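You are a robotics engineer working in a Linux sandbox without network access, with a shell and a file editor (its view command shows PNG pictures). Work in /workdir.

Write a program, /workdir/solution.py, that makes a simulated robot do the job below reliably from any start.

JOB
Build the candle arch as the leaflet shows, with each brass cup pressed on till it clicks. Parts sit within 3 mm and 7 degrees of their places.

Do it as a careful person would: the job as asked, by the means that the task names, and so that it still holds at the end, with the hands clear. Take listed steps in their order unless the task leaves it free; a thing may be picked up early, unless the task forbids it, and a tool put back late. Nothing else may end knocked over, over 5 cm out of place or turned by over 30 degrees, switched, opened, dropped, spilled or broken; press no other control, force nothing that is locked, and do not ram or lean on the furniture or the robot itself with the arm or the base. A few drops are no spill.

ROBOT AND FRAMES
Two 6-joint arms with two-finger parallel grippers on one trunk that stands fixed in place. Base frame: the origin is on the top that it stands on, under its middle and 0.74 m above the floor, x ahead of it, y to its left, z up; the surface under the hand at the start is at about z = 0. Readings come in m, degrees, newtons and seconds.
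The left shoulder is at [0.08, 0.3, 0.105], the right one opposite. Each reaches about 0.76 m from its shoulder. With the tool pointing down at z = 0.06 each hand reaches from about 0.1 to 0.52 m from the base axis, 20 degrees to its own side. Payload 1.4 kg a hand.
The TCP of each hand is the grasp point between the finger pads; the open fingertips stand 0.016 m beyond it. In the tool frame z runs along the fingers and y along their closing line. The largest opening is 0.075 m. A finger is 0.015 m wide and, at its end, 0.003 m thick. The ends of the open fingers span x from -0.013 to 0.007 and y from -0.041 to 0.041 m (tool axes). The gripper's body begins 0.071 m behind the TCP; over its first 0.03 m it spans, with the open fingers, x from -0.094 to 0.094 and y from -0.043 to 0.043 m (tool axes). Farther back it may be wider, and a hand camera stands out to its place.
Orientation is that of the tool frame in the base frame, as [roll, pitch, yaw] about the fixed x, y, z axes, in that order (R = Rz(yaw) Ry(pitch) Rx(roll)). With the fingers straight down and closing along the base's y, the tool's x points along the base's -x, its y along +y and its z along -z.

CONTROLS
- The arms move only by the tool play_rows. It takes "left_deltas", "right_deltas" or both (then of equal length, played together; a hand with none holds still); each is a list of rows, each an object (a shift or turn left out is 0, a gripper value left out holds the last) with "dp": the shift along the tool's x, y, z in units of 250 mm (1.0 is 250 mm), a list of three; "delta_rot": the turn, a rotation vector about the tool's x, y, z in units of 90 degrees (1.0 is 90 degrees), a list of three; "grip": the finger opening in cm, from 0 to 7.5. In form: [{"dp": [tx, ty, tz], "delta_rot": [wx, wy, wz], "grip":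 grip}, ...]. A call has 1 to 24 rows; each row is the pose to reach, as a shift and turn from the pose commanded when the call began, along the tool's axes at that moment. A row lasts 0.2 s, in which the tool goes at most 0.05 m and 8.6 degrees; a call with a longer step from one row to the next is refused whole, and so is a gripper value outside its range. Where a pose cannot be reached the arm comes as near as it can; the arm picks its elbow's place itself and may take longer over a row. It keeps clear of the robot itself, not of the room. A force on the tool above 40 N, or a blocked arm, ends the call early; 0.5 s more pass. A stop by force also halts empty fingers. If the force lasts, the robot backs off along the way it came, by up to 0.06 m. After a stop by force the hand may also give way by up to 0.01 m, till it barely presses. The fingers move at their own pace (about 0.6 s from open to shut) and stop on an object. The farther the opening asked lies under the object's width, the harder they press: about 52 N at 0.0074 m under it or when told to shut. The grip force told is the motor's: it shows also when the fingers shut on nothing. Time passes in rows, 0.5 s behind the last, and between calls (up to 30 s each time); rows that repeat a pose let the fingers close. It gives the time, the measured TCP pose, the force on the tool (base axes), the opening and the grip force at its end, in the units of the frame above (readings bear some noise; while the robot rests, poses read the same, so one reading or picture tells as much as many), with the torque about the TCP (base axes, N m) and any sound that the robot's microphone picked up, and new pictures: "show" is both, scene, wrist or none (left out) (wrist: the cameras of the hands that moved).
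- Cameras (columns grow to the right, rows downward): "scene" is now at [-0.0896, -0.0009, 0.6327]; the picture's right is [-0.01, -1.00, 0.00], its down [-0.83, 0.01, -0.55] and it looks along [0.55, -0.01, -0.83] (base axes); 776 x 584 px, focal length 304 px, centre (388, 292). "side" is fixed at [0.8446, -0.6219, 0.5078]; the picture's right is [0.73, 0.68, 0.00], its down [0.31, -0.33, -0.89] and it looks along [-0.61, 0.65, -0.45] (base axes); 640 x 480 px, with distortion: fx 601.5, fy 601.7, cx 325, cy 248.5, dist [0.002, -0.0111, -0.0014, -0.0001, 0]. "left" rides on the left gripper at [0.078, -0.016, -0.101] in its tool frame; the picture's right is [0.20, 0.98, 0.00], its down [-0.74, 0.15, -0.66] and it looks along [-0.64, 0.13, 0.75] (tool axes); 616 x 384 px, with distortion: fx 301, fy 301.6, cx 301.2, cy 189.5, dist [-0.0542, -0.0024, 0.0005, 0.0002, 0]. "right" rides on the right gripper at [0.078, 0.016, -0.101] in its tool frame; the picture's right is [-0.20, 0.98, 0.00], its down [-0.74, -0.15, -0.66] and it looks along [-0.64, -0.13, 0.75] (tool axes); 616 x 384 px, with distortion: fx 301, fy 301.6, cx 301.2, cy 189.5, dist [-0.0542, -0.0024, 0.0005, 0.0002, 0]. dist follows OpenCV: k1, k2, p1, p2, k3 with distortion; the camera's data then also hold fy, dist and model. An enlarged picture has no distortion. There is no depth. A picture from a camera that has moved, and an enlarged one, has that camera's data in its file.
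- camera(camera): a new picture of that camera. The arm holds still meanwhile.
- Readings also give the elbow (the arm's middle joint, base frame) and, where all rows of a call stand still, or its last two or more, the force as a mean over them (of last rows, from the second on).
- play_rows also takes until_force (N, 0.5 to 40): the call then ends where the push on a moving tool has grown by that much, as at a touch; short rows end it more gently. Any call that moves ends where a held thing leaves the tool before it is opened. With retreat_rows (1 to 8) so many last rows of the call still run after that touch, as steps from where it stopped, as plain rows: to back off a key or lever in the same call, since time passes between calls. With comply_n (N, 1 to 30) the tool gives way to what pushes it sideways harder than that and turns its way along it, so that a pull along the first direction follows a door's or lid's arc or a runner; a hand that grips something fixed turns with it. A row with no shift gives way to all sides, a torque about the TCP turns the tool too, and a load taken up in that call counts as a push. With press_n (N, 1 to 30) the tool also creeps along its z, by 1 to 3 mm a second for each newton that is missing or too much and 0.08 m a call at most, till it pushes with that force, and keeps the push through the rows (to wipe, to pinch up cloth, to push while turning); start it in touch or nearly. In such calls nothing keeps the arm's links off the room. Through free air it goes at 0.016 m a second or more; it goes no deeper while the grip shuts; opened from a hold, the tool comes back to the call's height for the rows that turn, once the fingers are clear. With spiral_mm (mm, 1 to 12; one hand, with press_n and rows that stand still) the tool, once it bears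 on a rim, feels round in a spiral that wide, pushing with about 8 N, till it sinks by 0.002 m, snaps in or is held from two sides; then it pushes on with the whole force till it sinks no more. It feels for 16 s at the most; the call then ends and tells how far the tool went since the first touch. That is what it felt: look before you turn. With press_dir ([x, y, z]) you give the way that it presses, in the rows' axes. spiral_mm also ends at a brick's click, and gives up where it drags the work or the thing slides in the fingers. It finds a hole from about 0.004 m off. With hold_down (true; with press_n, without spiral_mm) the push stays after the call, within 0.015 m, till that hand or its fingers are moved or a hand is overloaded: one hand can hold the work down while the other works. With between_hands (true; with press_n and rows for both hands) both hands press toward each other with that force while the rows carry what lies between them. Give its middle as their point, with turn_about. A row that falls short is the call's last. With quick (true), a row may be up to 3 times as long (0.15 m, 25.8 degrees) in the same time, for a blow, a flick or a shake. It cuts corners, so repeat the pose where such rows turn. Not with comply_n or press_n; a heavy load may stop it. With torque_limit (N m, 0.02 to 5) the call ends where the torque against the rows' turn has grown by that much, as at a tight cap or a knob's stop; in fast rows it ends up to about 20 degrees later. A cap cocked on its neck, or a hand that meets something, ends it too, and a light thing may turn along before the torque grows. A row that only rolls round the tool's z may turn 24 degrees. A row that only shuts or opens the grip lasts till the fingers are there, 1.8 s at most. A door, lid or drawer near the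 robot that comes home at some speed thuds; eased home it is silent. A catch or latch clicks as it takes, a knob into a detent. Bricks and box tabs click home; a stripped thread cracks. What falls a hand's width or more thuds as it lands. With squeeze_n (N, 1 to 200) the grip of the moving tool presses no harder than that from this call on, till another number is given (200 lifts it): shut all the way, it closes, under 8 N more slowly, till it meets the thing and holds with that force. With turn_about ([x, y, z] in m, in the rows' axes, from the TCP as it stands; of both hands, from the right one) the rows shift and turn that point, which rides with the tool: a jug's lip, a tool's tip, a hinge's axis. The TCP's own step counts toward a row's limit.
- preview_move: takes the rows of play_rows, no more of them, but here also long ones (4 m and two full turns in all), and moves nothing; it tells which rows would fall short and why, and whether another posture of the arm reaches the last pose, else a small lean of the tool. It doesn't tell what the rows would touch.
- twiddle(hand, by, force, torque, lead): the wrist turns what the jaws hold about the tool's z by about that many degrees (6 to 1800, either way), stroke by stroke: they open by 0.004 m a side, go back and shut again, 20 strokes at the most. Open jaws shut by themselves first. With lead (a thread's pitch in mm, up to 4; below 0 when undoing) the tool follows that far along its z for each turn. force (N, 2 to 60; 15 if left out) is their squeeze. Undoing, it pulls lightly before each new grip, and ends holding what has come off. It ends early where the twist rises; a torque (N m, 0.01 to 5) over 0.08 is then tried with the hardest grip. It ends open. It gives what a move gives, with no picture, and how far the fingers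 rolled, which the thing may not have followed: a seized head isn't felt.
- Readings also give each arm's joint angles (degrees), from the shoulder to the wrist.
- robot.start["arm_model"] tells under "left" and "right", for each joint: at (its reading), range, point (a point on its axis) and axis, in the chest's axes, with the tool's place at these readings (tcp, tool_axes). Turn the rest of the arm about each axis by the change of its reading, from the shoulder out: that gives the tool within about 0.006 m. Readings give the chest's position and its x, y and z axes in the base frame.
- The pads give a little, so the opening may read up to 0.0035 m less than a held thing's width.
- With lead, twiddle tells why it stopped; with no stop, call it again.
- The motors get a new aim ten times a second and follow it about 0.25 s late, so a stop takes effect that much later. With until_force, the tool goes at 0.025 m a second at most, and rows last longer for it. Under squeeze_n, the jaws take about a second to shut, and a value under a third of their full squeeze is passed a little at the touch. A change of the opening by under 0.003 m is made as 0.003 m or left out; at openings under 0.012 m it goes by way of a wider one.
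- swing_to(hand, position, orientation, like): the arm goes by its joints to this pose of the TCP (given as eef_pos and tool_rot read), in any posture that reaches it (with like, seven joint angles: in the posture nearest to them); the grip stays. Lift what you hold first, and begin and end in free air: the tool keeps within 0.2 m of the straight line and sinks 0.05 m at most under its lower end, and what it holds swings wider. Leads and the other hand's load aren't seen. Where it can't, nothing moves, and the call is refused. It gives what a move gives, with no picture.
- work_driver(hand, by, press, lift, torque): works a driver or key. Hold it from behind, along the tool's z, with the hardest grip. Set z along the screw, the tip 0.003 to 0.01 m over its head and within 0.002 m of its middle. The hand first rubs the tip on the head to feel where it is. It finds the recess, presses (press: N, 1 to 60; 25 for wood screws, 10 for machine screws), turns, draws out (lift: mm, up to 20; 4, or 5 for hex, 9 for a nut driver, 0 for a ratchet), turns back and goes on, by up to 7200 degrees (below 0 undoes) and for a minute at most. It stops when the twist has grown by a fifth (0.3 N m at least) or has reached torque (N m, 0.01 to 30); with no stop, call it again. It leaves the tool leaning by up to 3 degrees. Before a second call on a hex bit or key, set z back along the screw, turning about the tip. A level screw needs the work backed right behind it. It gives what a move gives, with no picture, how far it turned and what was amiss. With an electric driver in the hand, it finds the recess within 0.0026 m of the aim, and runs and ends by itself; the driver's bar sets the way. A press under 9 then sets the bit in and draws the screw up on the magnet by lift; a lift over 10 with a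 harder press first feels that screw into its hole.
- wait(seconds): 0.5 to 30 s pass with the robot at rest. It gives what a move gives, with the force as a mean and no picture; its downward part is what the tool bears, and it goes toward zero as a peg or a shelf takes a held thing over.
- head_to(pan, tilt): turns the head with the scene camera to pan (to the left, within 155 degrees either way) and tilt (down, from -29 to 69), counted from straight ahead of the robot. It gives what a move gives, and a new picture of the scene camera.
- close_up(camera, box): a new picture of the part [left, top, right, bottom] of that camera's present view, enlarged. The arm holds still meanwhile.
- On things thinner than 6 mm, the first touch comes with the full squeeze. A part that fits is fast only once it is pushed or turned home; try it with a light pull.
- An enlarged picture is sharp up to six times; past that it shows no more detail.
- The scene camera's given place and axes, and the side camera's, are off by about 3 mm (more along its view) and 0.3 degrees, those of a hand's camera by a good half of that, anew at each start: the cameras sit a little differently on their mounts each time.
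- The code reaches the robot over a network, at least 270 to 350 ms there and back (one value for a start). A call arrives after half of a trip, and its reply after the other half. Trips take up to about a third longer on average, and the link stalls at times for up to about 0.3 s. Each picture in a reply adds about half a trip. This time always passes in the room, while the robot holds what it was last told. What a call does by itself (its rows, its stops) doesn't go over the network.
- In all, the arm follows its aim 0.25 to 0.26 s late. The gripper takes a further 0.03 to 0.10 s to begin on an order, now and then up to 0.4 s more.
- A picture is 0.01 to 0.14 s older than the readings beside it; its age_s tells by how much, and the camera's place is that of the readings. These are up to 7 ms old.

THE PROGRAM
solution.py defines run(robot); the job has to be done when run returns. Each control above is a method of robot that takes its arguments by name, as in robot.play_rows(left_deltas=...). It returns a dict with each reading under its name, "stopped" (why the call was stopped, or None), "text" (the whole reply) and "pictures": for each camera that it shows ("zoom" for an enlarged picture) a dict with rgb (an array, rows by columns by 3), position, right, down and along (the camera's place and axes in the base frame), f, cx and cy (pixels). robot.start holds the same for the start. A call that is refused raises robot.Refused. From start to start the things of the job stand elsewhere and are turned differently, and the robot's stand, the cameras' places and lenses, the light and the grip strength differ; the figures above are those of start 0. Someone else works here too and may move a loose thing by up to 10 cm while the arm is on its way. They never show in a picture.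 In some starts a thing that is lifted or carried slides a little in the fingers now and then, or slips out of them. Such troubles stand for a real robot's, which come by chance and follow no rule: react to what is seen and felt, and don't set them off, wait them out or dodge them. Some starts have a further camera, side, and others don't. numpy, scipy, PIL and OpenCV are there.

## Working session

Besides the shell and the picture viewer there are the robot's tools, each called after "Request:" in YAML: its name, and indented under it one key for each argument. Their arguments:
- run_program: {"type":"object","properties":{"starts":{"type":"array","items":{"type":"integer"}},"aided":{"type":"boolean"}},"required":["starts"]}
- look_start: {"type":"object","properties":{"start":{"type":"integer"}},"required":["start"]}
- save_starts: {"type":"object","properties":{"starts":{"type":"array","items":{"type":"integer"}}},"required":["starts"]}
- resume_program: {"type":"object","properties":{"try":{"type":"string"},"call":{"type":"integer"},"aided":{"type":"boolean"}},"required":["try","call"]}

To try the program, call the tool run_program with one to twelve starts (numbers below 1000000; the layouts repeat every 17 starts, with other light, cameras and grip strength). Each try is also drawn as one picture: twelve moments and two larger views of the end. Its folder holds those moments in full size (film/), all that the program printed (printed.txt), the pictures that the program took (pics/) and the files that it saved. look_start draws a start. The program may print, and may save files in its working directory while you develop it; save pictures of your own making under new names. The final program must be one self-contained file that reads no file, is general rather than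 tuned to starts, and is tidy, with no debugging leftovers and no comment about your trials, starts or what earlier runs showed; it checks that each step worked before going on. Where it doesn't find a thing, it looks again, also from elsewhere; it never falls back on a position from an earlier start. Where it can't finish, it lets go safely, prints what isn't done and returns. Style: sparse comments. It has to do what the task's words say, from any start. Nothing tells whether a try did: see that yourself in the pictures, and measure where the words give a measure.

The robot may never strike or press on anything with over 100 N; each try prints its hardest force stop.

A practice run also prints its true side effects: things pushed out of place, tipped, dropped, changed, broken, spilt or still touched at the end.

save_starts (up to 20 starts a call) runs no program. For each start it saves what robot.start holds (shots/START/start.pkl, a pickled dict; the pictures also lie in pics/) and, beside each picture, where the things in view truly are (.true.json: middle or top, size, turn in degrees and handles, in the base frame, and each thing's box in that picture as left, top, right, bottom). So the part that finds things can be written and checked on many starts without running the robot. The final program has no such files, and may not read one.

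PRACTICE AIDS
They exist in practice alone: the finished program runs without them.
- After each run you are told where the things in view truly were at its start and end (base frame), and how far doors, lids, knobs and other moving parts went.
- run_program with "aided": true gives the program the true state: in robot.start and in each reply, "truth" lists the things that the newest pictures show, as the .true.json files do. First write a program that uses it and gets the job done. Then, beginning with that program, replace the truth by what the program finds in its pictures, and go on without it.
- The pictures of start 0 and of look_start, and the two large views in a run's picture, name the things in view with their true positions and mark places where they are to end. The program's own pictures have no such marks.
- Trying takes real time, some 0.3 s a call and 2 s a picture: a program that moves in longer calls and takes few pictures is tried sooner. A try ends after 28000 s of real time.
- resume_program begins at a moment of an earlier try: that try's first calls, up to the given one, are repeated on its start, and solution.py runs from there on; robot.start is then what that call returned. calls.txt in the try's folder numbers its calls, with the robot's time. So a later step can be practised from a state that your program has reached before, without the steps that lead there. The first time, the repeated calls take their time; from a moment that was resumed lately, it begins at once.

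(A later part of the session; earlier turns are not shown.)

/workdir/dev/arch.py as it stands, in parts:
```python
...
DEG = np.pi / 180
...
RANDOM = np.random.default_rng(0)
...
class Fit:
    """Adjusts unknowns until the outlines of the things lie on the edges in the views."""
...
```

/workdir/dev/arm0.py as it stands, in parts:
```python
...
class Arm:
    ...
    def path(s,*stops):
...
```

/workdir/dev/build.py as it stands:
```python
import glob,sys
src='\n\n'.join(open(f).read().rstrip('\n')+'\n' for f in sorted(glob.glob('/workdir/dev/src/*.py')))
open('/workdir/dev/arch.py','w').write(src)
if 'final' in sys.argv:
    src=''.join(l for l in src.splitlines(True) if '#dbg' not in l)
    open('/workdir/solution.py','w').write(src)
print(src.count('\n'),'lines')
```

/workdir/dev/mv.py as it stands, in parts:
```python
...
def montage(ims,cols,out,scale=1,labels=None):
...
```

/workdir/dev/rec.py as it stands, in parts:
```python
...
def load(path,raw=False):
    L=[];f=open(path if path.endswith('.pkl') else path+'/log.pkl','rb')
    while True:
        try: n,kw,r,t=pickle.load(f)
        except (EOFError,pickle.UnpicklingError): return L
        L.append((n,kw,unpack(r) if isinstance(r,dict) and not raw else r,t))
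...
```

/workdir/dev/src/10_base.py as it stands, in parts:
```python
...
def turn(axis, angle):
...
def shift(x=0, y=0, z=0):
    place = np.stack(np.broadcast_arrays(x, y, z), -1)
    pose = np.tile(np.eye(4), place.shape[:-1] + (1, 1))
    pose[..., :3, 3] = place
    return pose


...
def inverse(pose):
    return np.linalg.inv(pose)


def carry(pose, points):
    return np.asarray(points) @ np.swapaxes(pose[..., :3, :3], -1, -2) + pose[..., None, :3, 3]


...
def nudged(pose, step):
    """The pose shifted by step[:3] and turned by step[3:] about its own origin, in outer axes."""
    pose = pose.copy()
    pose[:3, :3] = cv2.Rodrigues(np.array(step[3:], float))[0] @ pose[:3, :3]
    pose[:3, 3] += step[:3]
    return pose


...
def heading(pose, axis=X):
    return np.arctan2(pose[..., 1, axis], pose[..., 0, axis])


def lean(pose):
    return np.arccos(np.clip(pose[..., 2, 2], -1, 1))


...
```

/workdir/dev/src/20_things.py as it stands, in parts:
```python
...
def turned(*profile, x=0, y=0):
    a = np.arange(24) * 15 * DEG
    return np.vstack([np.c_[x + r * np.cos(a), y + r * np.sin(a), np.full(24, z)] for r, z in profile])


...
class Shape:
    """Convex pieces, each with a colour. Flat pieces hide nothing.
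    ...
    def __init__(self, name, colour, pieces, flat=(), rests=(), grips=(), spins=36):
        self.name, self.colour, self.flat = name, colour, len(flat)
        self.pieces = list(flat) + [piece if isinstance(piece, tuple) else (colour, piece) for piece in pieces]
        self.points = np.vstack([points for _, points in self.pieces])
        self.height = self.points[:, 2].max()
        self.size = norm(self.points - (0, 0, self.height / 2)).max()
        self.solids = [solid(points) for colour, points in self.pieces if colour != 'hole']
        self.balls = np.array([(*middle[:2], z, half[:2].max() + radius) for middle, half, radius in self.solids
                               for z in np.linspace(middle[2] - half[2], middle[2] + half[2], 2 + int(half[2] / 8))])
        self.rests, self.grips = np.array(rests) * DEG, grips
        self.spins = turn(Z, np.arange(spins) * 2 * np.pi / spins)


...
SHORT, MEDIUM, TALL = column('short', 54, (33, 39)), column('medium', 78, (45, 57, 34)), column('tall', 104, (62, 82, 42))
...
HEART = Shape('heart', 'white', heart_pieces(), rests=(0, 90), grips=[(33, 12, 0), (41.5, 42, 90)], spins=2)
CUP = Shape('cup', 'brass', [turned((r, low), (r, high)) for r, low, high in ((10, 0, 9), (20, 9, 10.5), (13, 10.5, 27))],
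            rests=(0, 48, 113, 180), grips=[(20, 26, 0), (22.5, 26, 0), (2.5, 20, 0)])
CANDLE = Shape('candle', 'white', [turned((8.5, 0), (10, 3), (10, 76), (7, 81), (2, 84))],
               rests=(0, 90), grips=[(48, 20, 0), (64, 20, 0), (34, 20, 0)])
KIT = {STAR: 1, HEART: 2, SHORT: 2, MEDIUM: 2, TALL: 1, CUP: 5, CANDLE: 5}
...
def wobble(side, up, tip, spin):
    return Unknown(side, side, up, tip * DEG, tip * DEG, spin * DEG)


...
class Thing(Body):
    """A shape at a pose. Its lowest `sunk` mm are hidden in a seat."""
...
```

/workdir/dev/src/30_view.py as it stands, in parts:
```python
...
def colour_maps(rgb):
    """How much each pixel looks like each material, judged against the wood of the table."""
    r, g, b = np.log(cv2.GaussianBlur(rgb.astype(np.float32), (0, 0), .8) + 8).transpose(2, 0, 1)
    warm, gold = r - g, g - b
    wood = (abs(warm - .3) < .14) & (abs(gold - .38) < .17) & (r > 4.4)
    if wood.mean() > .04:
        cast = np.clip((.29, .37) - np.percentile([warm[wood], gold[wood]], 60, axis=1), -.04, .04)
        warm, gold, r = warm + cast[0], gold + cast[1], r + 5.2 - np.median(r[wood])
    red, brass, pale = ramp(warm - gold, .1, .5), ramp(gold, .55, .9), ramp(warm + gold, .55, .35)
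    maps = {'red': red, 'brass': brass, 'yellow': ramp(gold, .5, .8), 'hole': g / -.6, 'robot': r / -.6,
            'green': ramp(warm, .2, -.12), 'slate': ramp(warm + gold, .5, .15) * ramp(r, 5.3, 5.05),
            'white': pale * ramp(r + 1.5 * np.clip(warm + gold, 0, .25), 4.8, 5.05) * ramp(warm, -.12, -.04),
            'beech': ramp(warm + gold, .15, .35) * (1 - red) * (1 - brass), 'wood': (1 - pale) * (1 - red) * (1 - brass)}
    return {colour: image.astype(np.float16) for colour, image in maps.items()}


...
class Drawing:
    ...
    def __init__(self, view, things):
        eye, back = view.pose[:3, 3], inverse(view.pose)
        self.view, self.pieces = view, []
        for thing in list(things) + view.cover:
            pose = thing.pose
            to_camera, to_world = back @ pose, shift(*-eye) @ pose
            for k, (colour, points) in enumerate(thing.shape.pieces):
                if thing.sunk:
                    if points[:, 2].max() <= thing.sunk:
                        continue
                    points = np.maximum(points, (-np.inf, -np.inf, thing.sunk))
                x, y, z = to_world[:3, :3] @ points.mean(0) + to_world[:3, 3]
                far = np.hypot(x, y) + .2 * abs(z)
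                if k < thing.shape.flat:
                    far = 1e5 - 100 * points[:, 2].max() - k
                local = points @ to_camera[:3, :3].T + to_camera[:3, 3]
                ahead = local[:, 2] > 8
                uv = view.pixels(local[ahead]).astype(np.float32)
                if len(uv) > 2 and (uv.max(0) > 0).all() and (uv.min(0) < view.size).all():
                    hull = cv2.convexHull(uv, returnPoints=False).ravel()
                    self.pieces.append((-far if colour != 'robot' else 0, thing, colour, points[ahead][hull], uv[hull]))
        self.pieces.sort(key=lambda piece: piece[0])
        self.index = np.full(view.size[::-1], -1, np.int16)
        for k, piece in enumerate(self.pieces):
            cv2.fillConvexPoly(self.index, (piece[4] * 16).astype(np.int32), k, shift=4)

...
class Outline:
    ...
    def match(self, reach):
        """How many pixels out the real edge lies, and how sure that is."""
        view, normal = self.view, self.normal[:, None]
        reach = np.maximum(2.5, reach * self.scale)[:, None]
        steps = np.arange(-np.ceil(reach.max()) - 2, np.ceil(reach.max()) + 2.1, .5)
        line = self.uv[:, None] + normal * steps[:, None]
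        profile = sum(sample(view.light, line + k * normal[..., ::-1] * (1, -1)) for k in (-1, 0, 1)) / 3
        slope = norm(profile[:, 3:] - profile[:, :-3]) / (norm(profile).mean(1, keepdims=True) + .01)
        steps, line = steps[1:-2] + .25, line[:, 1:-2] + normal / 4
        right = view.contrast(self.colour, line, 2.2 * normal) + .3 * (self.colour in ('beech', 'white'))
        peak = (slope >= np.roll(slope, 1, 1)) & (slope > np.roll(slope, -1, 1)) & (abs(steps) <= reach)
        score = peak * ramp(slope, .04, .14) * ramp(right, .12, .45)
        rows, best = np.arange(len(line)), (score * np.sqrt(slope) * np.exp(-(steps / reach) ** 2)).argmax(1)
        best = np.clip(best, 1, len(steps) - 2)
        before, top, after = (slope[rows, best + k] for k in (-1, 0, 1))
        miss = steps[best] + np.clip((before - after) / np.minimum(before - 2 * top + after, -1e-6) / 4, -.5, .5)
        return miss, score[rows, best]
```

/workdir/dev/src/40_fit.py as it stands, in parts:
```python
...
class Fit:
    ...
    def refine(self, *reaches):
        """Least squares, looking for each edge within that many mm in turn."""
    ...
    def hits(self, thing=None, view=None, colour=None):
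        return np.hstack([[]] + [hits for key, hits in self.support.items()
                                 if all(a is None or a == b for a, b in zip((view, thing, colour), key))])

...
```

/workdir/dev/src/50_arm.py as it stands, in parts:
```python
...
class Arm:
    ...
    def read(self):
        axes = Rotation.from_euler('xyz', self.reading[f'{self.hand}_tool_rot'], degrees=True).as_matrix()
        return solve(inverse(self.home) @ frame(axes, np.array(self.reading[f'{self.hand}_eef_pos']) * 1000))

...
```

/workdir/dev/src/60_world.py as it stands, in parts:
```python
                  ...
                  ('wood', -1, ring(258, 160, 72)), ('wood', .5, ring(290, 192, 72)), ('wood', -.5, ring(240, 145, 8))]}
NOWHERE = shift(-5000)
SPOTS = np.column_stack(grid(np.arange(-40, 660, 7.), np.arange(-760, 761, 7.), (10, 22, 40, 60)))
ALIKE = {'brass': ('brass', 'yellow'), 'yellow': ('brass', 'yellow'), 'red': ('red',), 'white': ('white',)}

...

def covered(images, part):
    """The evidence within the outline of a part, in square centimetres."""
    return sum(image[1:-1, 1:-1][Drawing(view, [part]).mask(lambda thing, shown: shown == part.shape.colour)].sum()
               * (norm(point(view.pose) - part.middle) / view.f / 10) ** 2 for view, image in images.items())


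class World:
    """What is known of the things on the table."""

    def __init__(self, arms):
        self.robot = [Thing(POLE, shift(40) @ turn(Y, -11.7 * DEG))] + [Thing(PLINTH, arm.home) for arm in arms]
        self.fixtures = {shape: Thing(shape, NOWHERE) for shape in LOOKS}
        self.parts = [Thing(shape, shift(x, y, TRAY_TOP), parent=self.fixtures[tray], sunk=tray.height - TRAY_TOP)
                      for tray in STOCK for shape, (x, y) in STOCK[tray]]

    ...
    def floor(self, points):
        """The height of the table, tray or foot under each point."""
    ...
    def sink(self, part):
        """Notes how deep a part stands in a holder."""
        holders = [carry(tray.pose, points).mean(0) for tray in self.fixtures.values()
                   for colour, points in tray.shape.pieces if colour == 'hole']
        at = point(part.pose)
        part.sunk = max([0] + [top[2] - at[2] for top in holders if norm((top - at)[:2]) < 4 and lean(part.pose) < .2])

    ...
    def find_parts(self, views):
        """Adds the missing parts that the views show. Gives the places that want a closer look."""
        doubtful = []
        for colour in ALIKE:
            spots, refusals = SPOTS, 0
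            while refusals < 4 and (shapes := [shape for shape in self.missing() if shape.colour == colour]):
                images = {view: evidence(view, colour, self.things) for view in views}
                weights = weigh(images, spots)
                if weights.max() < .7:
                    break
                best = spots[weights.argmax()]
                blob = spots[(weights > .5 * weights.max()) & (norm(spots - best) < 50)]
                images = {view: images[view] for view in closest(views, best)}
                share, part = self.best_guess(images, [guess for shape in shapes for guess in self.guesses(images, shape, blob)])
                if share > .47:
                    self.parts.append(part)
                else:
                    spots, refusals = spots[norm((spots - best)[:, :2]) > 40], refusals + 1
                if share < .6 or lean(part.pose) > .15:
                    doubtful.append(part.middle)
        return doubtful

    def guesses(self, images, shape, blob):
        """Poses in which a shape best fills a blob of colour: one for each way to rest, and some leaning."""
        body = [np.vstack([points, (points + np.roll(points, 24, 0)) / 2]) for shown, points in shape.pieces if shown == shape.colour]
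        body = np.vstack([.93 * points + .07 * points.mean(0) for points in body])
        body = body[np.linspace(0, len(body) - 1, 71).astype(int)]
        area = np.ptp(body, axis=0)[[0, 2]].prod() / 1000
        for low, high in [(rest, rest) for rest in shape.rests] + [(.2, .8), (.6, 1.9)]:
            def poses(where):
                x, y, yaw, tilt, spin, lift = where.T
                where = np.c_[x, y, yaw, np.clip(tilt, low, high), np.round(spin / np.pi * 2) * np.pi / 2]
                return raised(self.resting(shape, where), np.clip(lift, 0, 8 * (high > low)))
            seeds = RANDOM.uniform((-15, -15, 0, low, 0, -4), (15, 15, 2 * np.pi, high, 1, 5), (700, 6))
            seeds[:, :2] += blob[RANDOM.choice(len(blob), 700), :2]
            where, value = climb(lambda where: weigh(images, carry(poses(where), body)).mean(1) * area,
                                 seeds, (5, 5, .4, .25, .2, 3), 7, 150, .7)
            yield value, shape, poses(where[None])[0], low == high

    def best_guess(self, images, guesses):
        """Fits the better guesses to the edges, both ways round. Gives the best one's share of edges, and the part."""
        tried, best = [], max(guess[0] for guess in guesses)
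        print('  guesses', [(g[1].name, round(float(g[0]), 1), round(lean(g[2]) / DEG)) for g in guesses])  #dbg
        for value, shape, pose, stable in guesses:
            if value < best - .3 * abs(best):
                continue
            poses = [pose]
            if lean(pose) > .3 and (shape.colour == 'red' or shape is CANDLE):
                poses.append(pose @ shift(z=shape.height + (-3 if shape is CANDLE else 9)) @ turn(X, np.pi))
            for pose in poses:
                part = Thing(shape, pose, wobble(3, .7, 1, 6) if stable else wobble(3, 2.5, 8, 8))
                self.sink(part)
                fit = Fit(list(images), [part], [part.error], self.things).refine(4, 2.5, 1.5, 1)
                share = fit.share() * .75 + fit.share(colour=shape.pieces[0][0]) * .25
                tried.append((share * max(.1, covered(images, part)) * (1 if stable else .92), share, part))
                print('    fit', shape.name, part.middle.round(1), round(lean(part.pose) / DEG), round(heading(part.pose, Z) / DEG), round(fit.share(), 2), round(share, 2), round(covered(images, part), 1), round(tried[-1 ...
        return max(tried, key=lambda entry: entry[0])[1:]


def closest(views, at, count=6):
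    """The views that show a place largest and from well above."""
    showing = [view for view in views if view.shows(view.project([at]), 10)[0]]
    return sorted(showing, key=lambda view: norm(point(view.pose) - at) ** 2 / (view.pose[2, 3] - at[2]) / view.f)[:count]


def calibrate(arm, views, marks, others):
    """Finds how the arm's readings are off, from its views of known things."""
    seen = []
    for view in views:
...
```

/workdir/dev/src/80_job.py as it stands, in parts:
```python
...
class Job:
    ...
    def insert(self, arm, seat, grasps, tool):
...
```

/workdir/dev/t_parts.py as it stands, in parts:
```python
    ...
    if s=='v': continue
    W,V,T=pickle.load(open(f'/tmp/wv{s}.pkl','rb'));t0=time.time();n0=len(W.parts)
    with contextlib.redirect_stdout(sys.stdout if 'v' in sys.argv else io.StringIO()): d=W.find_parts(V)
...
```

```bash
cd /workdir && python3 - <<'EOF'
p='dev/src/20_things.py';s=open(p).read()
s=s.replace("""CUP = Shape('cup', 'brass', [turned((r, low), (r, high)) for r, low, high in ((10, 0, 9), (20, 9, 10.5), (13, 10.5, 27))],
""","""CUP = Shape('cup', 'brass', [turned((10, 0), (10, 9)), turned((20, 9), (20, 10.5)),
                             ('wall', turned((13, 10.5), (13, 27))), ('bore', turned((10.5, 27)))],
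""")
s=s.replace("if colour != 'hole']","if colour not in ('hole', 'bore')]")
open(p,'w').write(s)
p='dev/src/30_view.py';s=open(p).read()
s=s.replace("""    return {colour: image.astype(np.float16) for colour, image in maps.items()}
""","""    maps = {colour: image.astype(np.float16) for colour, image in maps.items()}
    return dict(maps, wall=maps['brass'], bore=maps['brass'])
""")
s=s.replace("""                x, y, z = to_world[:3, :3] @ points.mean(0) + to_world[:3, 3]
                far = np.hypot(x, y) + .2 * abs(z)
""","""                middle = points.mean(0)
                x, y, z = to_world[:3, :3] @ ((0, 0, thing.shape.height / 2) if thing.shape in KIT else middle) + to_world[:3, 3]
                far = np.hypot(x, y) + .2 * abs(z) + abs(middle[2] - level) / 1000
""")
s=s.replace("""            to_camera, to_world = back @ pose, shift(*-eye) @ pose
""","""            to_camera, to_world, level = back @ pose, shift(*-eye) @ pose, (eye - pose[:3, 3]) @ pose[:3, 2]
""")
s=s.replace("(self.colour in ('beech', 'white'))","(self.colour in ('beech', 'white', 'wall', 'bore'))")
open(p,'w').write(s)
p='dev/src/60_world.py';s=open(p).read()
s=s.replace("ALIKE = {'brass': ('brass', 'yellow'), 'yellow': ('brass', 'yellow'),","GOLD = 'brass', 'wall', 'bore', 'yellow'\nALIKE = {'brass': GOLD, 'yellow': GOLD,")
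s=s.replace("lambda thing, shown: shown == part.shape.colour)","lambda thing, shown: shown in ALIKE[part.shape.colour])")
s=s.replace("for shown, points in shape.pieces if shown == shape.colour]","for shown, points in shape.pieces if shown != 'beech']")
a=s.index("    def best_guess(");b=s.index("def closest(")
s=s[:a]+'''    def best_guess(self, images, guesses):
        """Fits the better guesses to the edges, both ways round, and jogs them while none fits well."""
        tried, best = [], max(guess[0] for guess in guesses)

        def attempt(shape, pose, stable):
            part = Thing(shape, pose, wobble(3, .7, 1, 6) if stable else wobble(4, 3, 10, 10))
            self.sink(part)
            fit = Fit(list(images), [part], [part.error], self.things).refine(5, 3, 2, 1.2, 1)
            share = fit.share() * .75 + fit.share(colour='beech' if shape.colour == 'red' else None) * .25
            tried.append((share ** 2 * max(.1, covered(images, part)) * (1 if stable else .85), share, part))
            tried.sort(key=lambda entry: -entry[0])
            print('    fit', shape.name, part.middle.round(1), round(lean(part.pose) / DEG), round(heading(part.pose, Z) / DEG), round(fit.share(), 2), round(share, 2), round(covered(images, part), 1))  #dbg
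        for value, shape, pose, stable in guesses:
            if value >= best - .3 * abs(best):
                attempt(shape, pose, stable)
                if lean(pose) > .3 and shape in ENDS:
                    attempt(shape, pose @ shift(z=shape.height + ENDS[shape]) @ turn(X, np.pi), stable)
        for _ in range(24):
            if not .25 < tried[0][1] < .6:
                break
            part = tried[RANDOM.integers(min(4, len(tried)))][2]
            middle = shift(z=part.shape.height / 2)
            jog = RANDOM.normal(size=6) * np.repeat([2, 8 / part.shape.size], 3)
            attempt(part.shape, nudged(part.pose @ middle, jog) @ inverse(middle), False)
        print('   BEST', tried[0][2].shape.name, tried[0][2].middle.round(1), round(lean(tried[0][2].pose) / DEG), [(round(t[1], 2), round(t[0], 1), round(lean(t[2].pose) / DEG)) for t in tried[:4]], len(tried))  #dbg
        return tried[0][1:]


'''+s[b:]
s=s.replace("NOWHERE = shift(-5000)\n","ENDS = {SHORT: 9, MEDIUM: 9, TALL: 9, CANDLE: -3}\nNOWHERE = shift(-5000)\n")
open(p,'w').write(s)
p='dev/t_parts.py';s=open(p).read()
s=s.replace("t0=time.time();","[v.maps.update(wall=v.maps['brass'],bore=v.maps['brass']) for v in V];t0=time.time();")
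open(p,'w').write(s)
EOF
python3 dev/build.py; export OMP_NUM_THREADS=1 OPENBLAS_NUM_THREADS=1; (python3 dev/t_parts.py v 0 1 2 3 6 7 > /tmp/a.txt & python3 dev/t_parts.py v 9 10 11 13 14 16 > /tmp/b.txt; wait; cat /tmp/a.txt /tmp/b.txt | grep -v "    fit" | sed 's/np.float64//g' | awk '!/BEST/ || !/\] [0-2] \[\(\(0\.(6[5-9]|[7-9])/' | cut -c1-200)
```

```text
1377 lines
   BEST cup [ 269.3 -353.8   21.6] 1 [((0.64), (9.9), 1), ((0.47), (5.2), 27), ((0.52), (5.1), 180), ((0.44), (4.4), 29)] 6
   BEST cup [ 158.2 -367.    13.2] 1 [((0.64), (9.5), 1), ((0.54), (5.8), 23), ((0.45), (3.4), 180), ((0.43), (3.4), 35)] 6
   BEST medium column [325.5 196.4  29.1] 54 [((0.88), (50.3), 54), ((0.5), (12.1), 127), ((0.42), (8.2), 46), ((0.41), (7.3), 44)] 7
START 0 missing [] doubt [[326.0, 196.0, 29.0]] 12 s
   BEST cup [ 195.7 -337.9   13.7] 1 [((0.61), (16.6), 1), ((0.4), (6.7), 32), ((0.39), (5.6), 33), ((0.33), (4.3), 48)] 6
   BEST cup [ 224.9 -471.7   16.3] 49 [((0.5), (7.3), 49), ((0.58), (7.1), 42), ((0.57), (7.1), 42), ((0.57), (7.0), 42)] 30
START 1 missing [] doubt [[225.0, -472.0, 16.0]] 17 s
   BEST cup [ 267.1 -401.8   17. ] 179 [((0.82), (20.2), 179), ((0.69), (13.6), 1), ((0.68), (11.4), 1), ((0.49), (6.0), 30)] 6
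   BEST cup [ 109.8 -453.4   13.5] 0 [((0.64), (11.2), 0), ((0.68), (10.3), 1), ((0.45), (5.0), 113), ((0.39), (3.8), 28)] 6
   BEST short column [483.3 255.1  10.7] 91 [((0.74), (10.0), 91), ((0.57), (4.6), 90), ((0.46), (1.8), 54), ((0.46), (1.5), 126)] 6
START 2 missing [] doubt [[267.0, -402.0, 17.0], [483.0, 255.0, 11.0]] 14 s
    cup [ 268. -403.   22.] 0 err [ 0.08  0.19 -4.99] 179
   BEST cup [ 313.8 -153.    17.2] 26 [((0.66), (9.9), 26), ((0.55), (8.7), 33), ((0.48), (8.5), 48), ((0.51), (7.6), 42)] 8
   BEST cup [ 144.2 -240.1   13.8] 2 [((0.63), (22.4), 2), ((0.48), (11.3), 179), ((0.46), (8.2), 23), ((0.42), (6.7), 35)] 6
START 3 missing [] doubt [[314.0, -153.0, 17.0]] 13 s
   BEST short column [475.  298.8  10. ] 91 [((0.75), (10.9), 91), ((0.59), (5.5), 90), ((0.55), (3.5), 57), ((0.51), (2.0), 123)] 6
START 6 missing [] doubt [[475.0, 299.0, 10.0]] 14 s
   BEST cup [ 267.7 -186.4   16.5] 179 [((0.75), (17.2), 179), ((0.73), (15.1), 2), ((0.55), (7.3), 12), ((0.47), (5.0), 32)] 6
   BEST medium column [284.8 603.1  10.4] 90 [((0.78), (18.6), 90), ((0.62), (11.0), 90), ((0.43), (3.4), 70), ((0.38), (2.7), 109)] 4
START 7 missing [] doubt [[268.0, -186.0, 17.0], [285.0, 603.0, 10.0]] 16 s
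    cup [ 268. -185.   22.] 0 err [ 0.63  0.49 -5.49] 179
   BEST cup [ 231.2 -106.8   12.5] 143 [((0.62), (16.2), 143), ((0.37), (7.4), 1), ((0.37), (5.7), 47), ((0.3), (4.7), 180)] 8
   BEST cup [ 171.1 -217.    11.8] 153 [((0.65), (11.0), 153), ((0.48), (6.7), 180), ((0.51), (6.5), 172), ((0.43), (5.0), 36)] 14
START 9 missing [] doubt [[231.0, -107.0, 13.0], [171.0, -217.0, 12.0]] 13 s
    cup [ 233. -103.   17.] 43 err [ 0.18 -3.04 -4.45] 143
    cup [ 171. -216.   16.] 25 err [ 2.08 -0.18 -4.18] 153
   BEST cup [ 229.2 -212.6   12.5] 150 [((0.67), (23.7), 150), ((0.49), (13.3), 32), ((0.43), (10.1), 36), ((0.39), (10.0), 179)] 9
   BEST cup [ 217.6 -333.1   14.2] 1 [((0.62), (14.8), 1), ((0.59), (12.1), 7), ((0.49), (7.9), 179), ((0.42), (4.6), 32)] 6
   BEST cup [ 165.6 -425.8   13.6] 0 [((0.62), (9.9), 0), ((0.44), (4.4), 28), ((0.43), (4.0), 27), ((0.45), (3.6), 180)] 6
   BEST medium column [404.4 131.7  10.9] 90 [((0.64), (14.2), 90), ((0.64), (12.2), 90), ((0.48), (7.4), 90), ((0.49), (6.7), 90)] 8
START 10 missing [] doubt [[229.0, -213.0, 12.0], [404.0, 132.0, 11.0]] 15 s
    cup [ 227. -213.   17.] 33 err [ 1.94 -2.12 -4.5 ] 150
   BEST cup [ 88.4 -74.8  13.4] 180 [((0.81), (7.0), 180), ((0.66), (4.9), 1), ((0.43), (1.6), 42), ((0.42), (1.5), 48)] 6
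START 11 missing [] doubt [[88.0, -75.0, 13.0]] 12 s
    cup [ 91. -76.  14.] 0 err [-2.9   0.1  -0.56] 180
   BEST cup [ 154.9 -320.4   13.7] 1 [((0.61), (13.8), 1), ((0.46), (6.3), 26), ((0.44), (5.3), 35), ((0.44), (4.7), 179)] 6
   BEST medium column [491.6 443.5  12.7] 98 [((0.61), (10.9), 98), ((0.53), (7.8), 93), ((0.52), (7.0), 74), ((0.54), (6.5), 107)] 10
   BEST medium column [321.9 457.9  10.4] 90 [((0.75), (19.4), 90), ((0.59), (10.9), 89), ((0.45), (4.6), 72), ((0.44), (3.5), 112)] 6
START 13 missing [] doubt [[492.0, 444.0, 13.0], [322.0, 458.0, 10.0]] 15 s
    medium column [490. 444.  11.] 90 err [1.68 2.74 1.69] 98
   BEST cup [ 236.  -280.8   16.7] 180 [((0.8), (24.1), 180), ((0.7), (17.2), 1), ((0.65), (12.8), 3), ((0.46), (6.3), 113)] 6
   BEST medium column [483.9 437.3  11.1] 90 [((0.84), (30.6), 90), ((0.6), (14.1), 90), ((0.48), (5.5), 75), ((0.46), (4.4), 107)] 4
START 14 missing [] doubt [[236.0, -281.0, 17.0], [484.0, 437.0, 11.0]] 12 s
    cup [ 236. -280.   22.] 0 err [-0.28 -0.46 -5.29] 180
   BEST cup [222.5 -75.7  13.4] 151 [((0.6), (10.2), 151), ((0.58), (9.5), 150), ((0.58), (9.4), 151), ((0.58), (9.4), 151)] 17
   BEST cup [ 354.2 -298.7   22. ] 1 [((0.64), (10.9), 1), ((0.47), (5.6), 28), ((0.46), (5.3), 29), ((0.49), (4.2), 180)] 6
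   BEST short column [272.3 303.8  10.8] 90 [((0.69), (15.1), 90), ((0.67), (12.4), 89), ((0.53), (9.2), 91), ((0.53), (8.0), 90)] 4
START 16 missing [] doubt [[222.0, -76.0, 13.0], [272.0, 304.0, 11.0]] 16 s
    cup [222. -74.  17.] 29 err [ 2.17 -1.06 -3.6 ] 151
```

```bash
cd /workdir && python3 - <<'EOF'
p='dev/src/20_things.py';s=open(p).read()
s=s.replace("[turned((10, 0), (10, 9)), turned((20, 9), (20, 10.5)),","[('wall', turned((10, 0), (10, 9))), turned((20, 9), (20, 10.5)),")
open(p,'w').write(s)
p='dev/src/60_world.py';s=open(p).read()
s=s.replace("""            tried.append((share ** 2 * max(.1, covered(images, part)) * (1 if stable else .85), share, part))
""","""            points = carry(part.pose, shape.points)
            buried = max(0, (self.floor(points) - points[:, 2]).max() - 1.5)
            tried.append(((fit.hits() - .3).sum() * (1 if stable else .85) / (1 + (buried / 3) ** 2), share, part))
""")
s=s.replace(", round(covered(images, part), 1))  #dbg",", round(buried, 1))  #dbg")
a=s.index("def covered(");b=s.index("class World:")
s=s[:a]+s[b:]
s=s.replace("if not .25 < tried[0][1] < .6:","if not .25 < tried[0][1] < .58:")
s=s.replace("if share < .6 or lean","if share < .55 or lean").replace("if share > .47:","if share > .45:")
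open(p,'w').write(s)
EOF
python3 dev/build.py; export OMP_NUM_THREADS=1 OPENBLAS_NUM_THREADS=1; (python3 dev/t_parts.py v 0 1 2 3 6 7 > /tmp/a.txt & python3 dev/t_parts.py v 9 10 11 13 14 16 > /tmp/b.txt; wait; cat /tmp/a.txt /tmp/b.txt | grep -v "    fit" | sed 's/np.float64//g' | awk '!/BEST/ || !/\] [0-2] \[\(\(0\.(6|[7-9])/' | cut -c1-200)
cat > /tmp/c.py <<'EOF'
import sys;sys.path.insert(0,'/workdir/dev')
from tools import *
import pickle
montage(sum([pickle.load(open(f'/tmp/crops{s}.pkl','rb')) for s in (0,1,2,3,6,7,9,10,11,13,14,16)],[]),8,'dev/m.png')
EOF
python3 /tmp/c.py
```

```text
1373 lines
   BEST medium column [325.5 196.4  29.1] 54 [((0.87), (233.0), 54), ((0.43), (72.4), 44), ((0.43), (71.4), 44), ((0.43), (70.2), 44)] 28
START 0 missing [] doubt [[325.0, 196.0, 29.0]] 16 s
   BEST cup [ 224.2 -473.1   15.7] 42 [((0.57), (80.8), 42), ((0.57), (80.0), 42), ((0.57), (77.3), 43), ((0.56), (77.1), 42)] 30
START 1 missing [] doubt [[224.0, -473.0, 16.0]] 16 s
   BEST short column [483.2 255.   10.7] 91 [((0.74), (115.1), 91), ((0.55), (79.7), 90), ((0.47), (63.5), 126), ((0.48), (61.6), 54)] 6
START 2 missing [] doubt [[483.0, 255.0, 11.0]] 13 s
   BEST cup [ 313.9 -153.1   16.9] 27 [((0.64), (128.7), 27), ((0.47), (68.5), 47), ((0.38), (37.8), 0), ((0.37), (27.3), 91)] 6
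START 3 missing [] doubt [[314.0, -153.0, 17.0]] 14 s
   BEST short column [475.  298.8  10.1] 91 [((0.75), (114.9), 91), ((0.59), (88.4), 90), ((0.54), (73.4), 123), ((0.54), (69.1), 58)] 6
START 6 missing [] doubt [[475.0, 299.0, 10.0]] 13 s
   BEST medium column [284.8 603.2  10.4] 90 [((0.77), (93.3), 90), ((0.62), (81.8), 90), ((0.43), (32.6), 70), ((0.39), (28.2), 108)] 4
START 7 missing [] doubt [[285.0, 603.0, 10.0]] 14 s
   BEST cup [ 231.  -103.    17.5] 41 [((0.62), (128.4), 41), ((0.41), (35.2), 30), ((0.4), (33.2), 15), ((0.38), (31.8), 1)] 15
   BEST cup [ 168.4 -217.4   17.6] 25 [((0.65), (112.5), 25), ((0.44), (40.5), 180), ((0.45), (38.7), 121), ((0.4), (36.5), 0)] 12
START 9 missing [] doubt [[231.0, -103.0, 17.0], [168.0, -217.0, 18.0]] 15 s
   BEST cup [ 227.1 -211.1   17. ] 32 [((0.66), (184.4), 32), ((0.52), (136.5), 45), ((0.5), (109.1), 32), ((0.53), (87.1), 160)] 16
   BEST medium column [404.4 131.7  10.9] 90 [((0.64), (127.8), 90), ((0.65), (110.1), 90), ((0.47), (89.8), 90), ((0.48), (77.4), 89)] 8
START 10 missing [] doubt [[227.0, -211.0, 17.0], [404.0, 132.0, 11.0]] 16 s
START 11 missing [] doubt [] 12 s
   BEST medium column [493.  442.   10.5] 90 [((0.69), (110.9), 90), ((0.61), (96.2), 89), ((0.49), (58.4), 109), ((0.5), (57.8), 71)] 6
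   BEST medium column [321.9 457.9  10.4] 90 [((0.76), (150.1), 90), ((0.6), (117.3), 89), ((0.5), (74.0), 73), ((0.48), (67.1), 106)] 6
START 13 missing [] doubt [[493.0, 442.0, 11.0], [322.0, 458.0, 10.0]] 15 s
    medium column [490. 444.  11.] 90 err [ 3.08  1.24 -0.46] 90
   BEST medium column [484.3 437.5  10.8] 90 [((0.82), (149.8), 90), ((0.62), (117.5), 90), ((0.47), (63.2), 75), ((0.46), (57.5), 108)] 4
START 14 missing [] doubt [[484.0, 437.0, 11.0]] 12 s
   BEST cup [220.4 -75.2  17. ] 29 [((0.59), (84.1), 29), ((0.39), (31.3), 0), ((0.43), (30.5), 147), ((0.39), (24.1), 35)] 9
   BEST short column [272.3 303.8  10.8] 90 [((0.69), (125.3), 90), ((0.68), (104.0), 89), ((0.52), (92.8), 91), ((0.53), (80.8), 90)] 4
START 16 missing [] doubt [[220.0, -75.0, 17.0], [272.0, 304.0, 11.0]] 13 s
```

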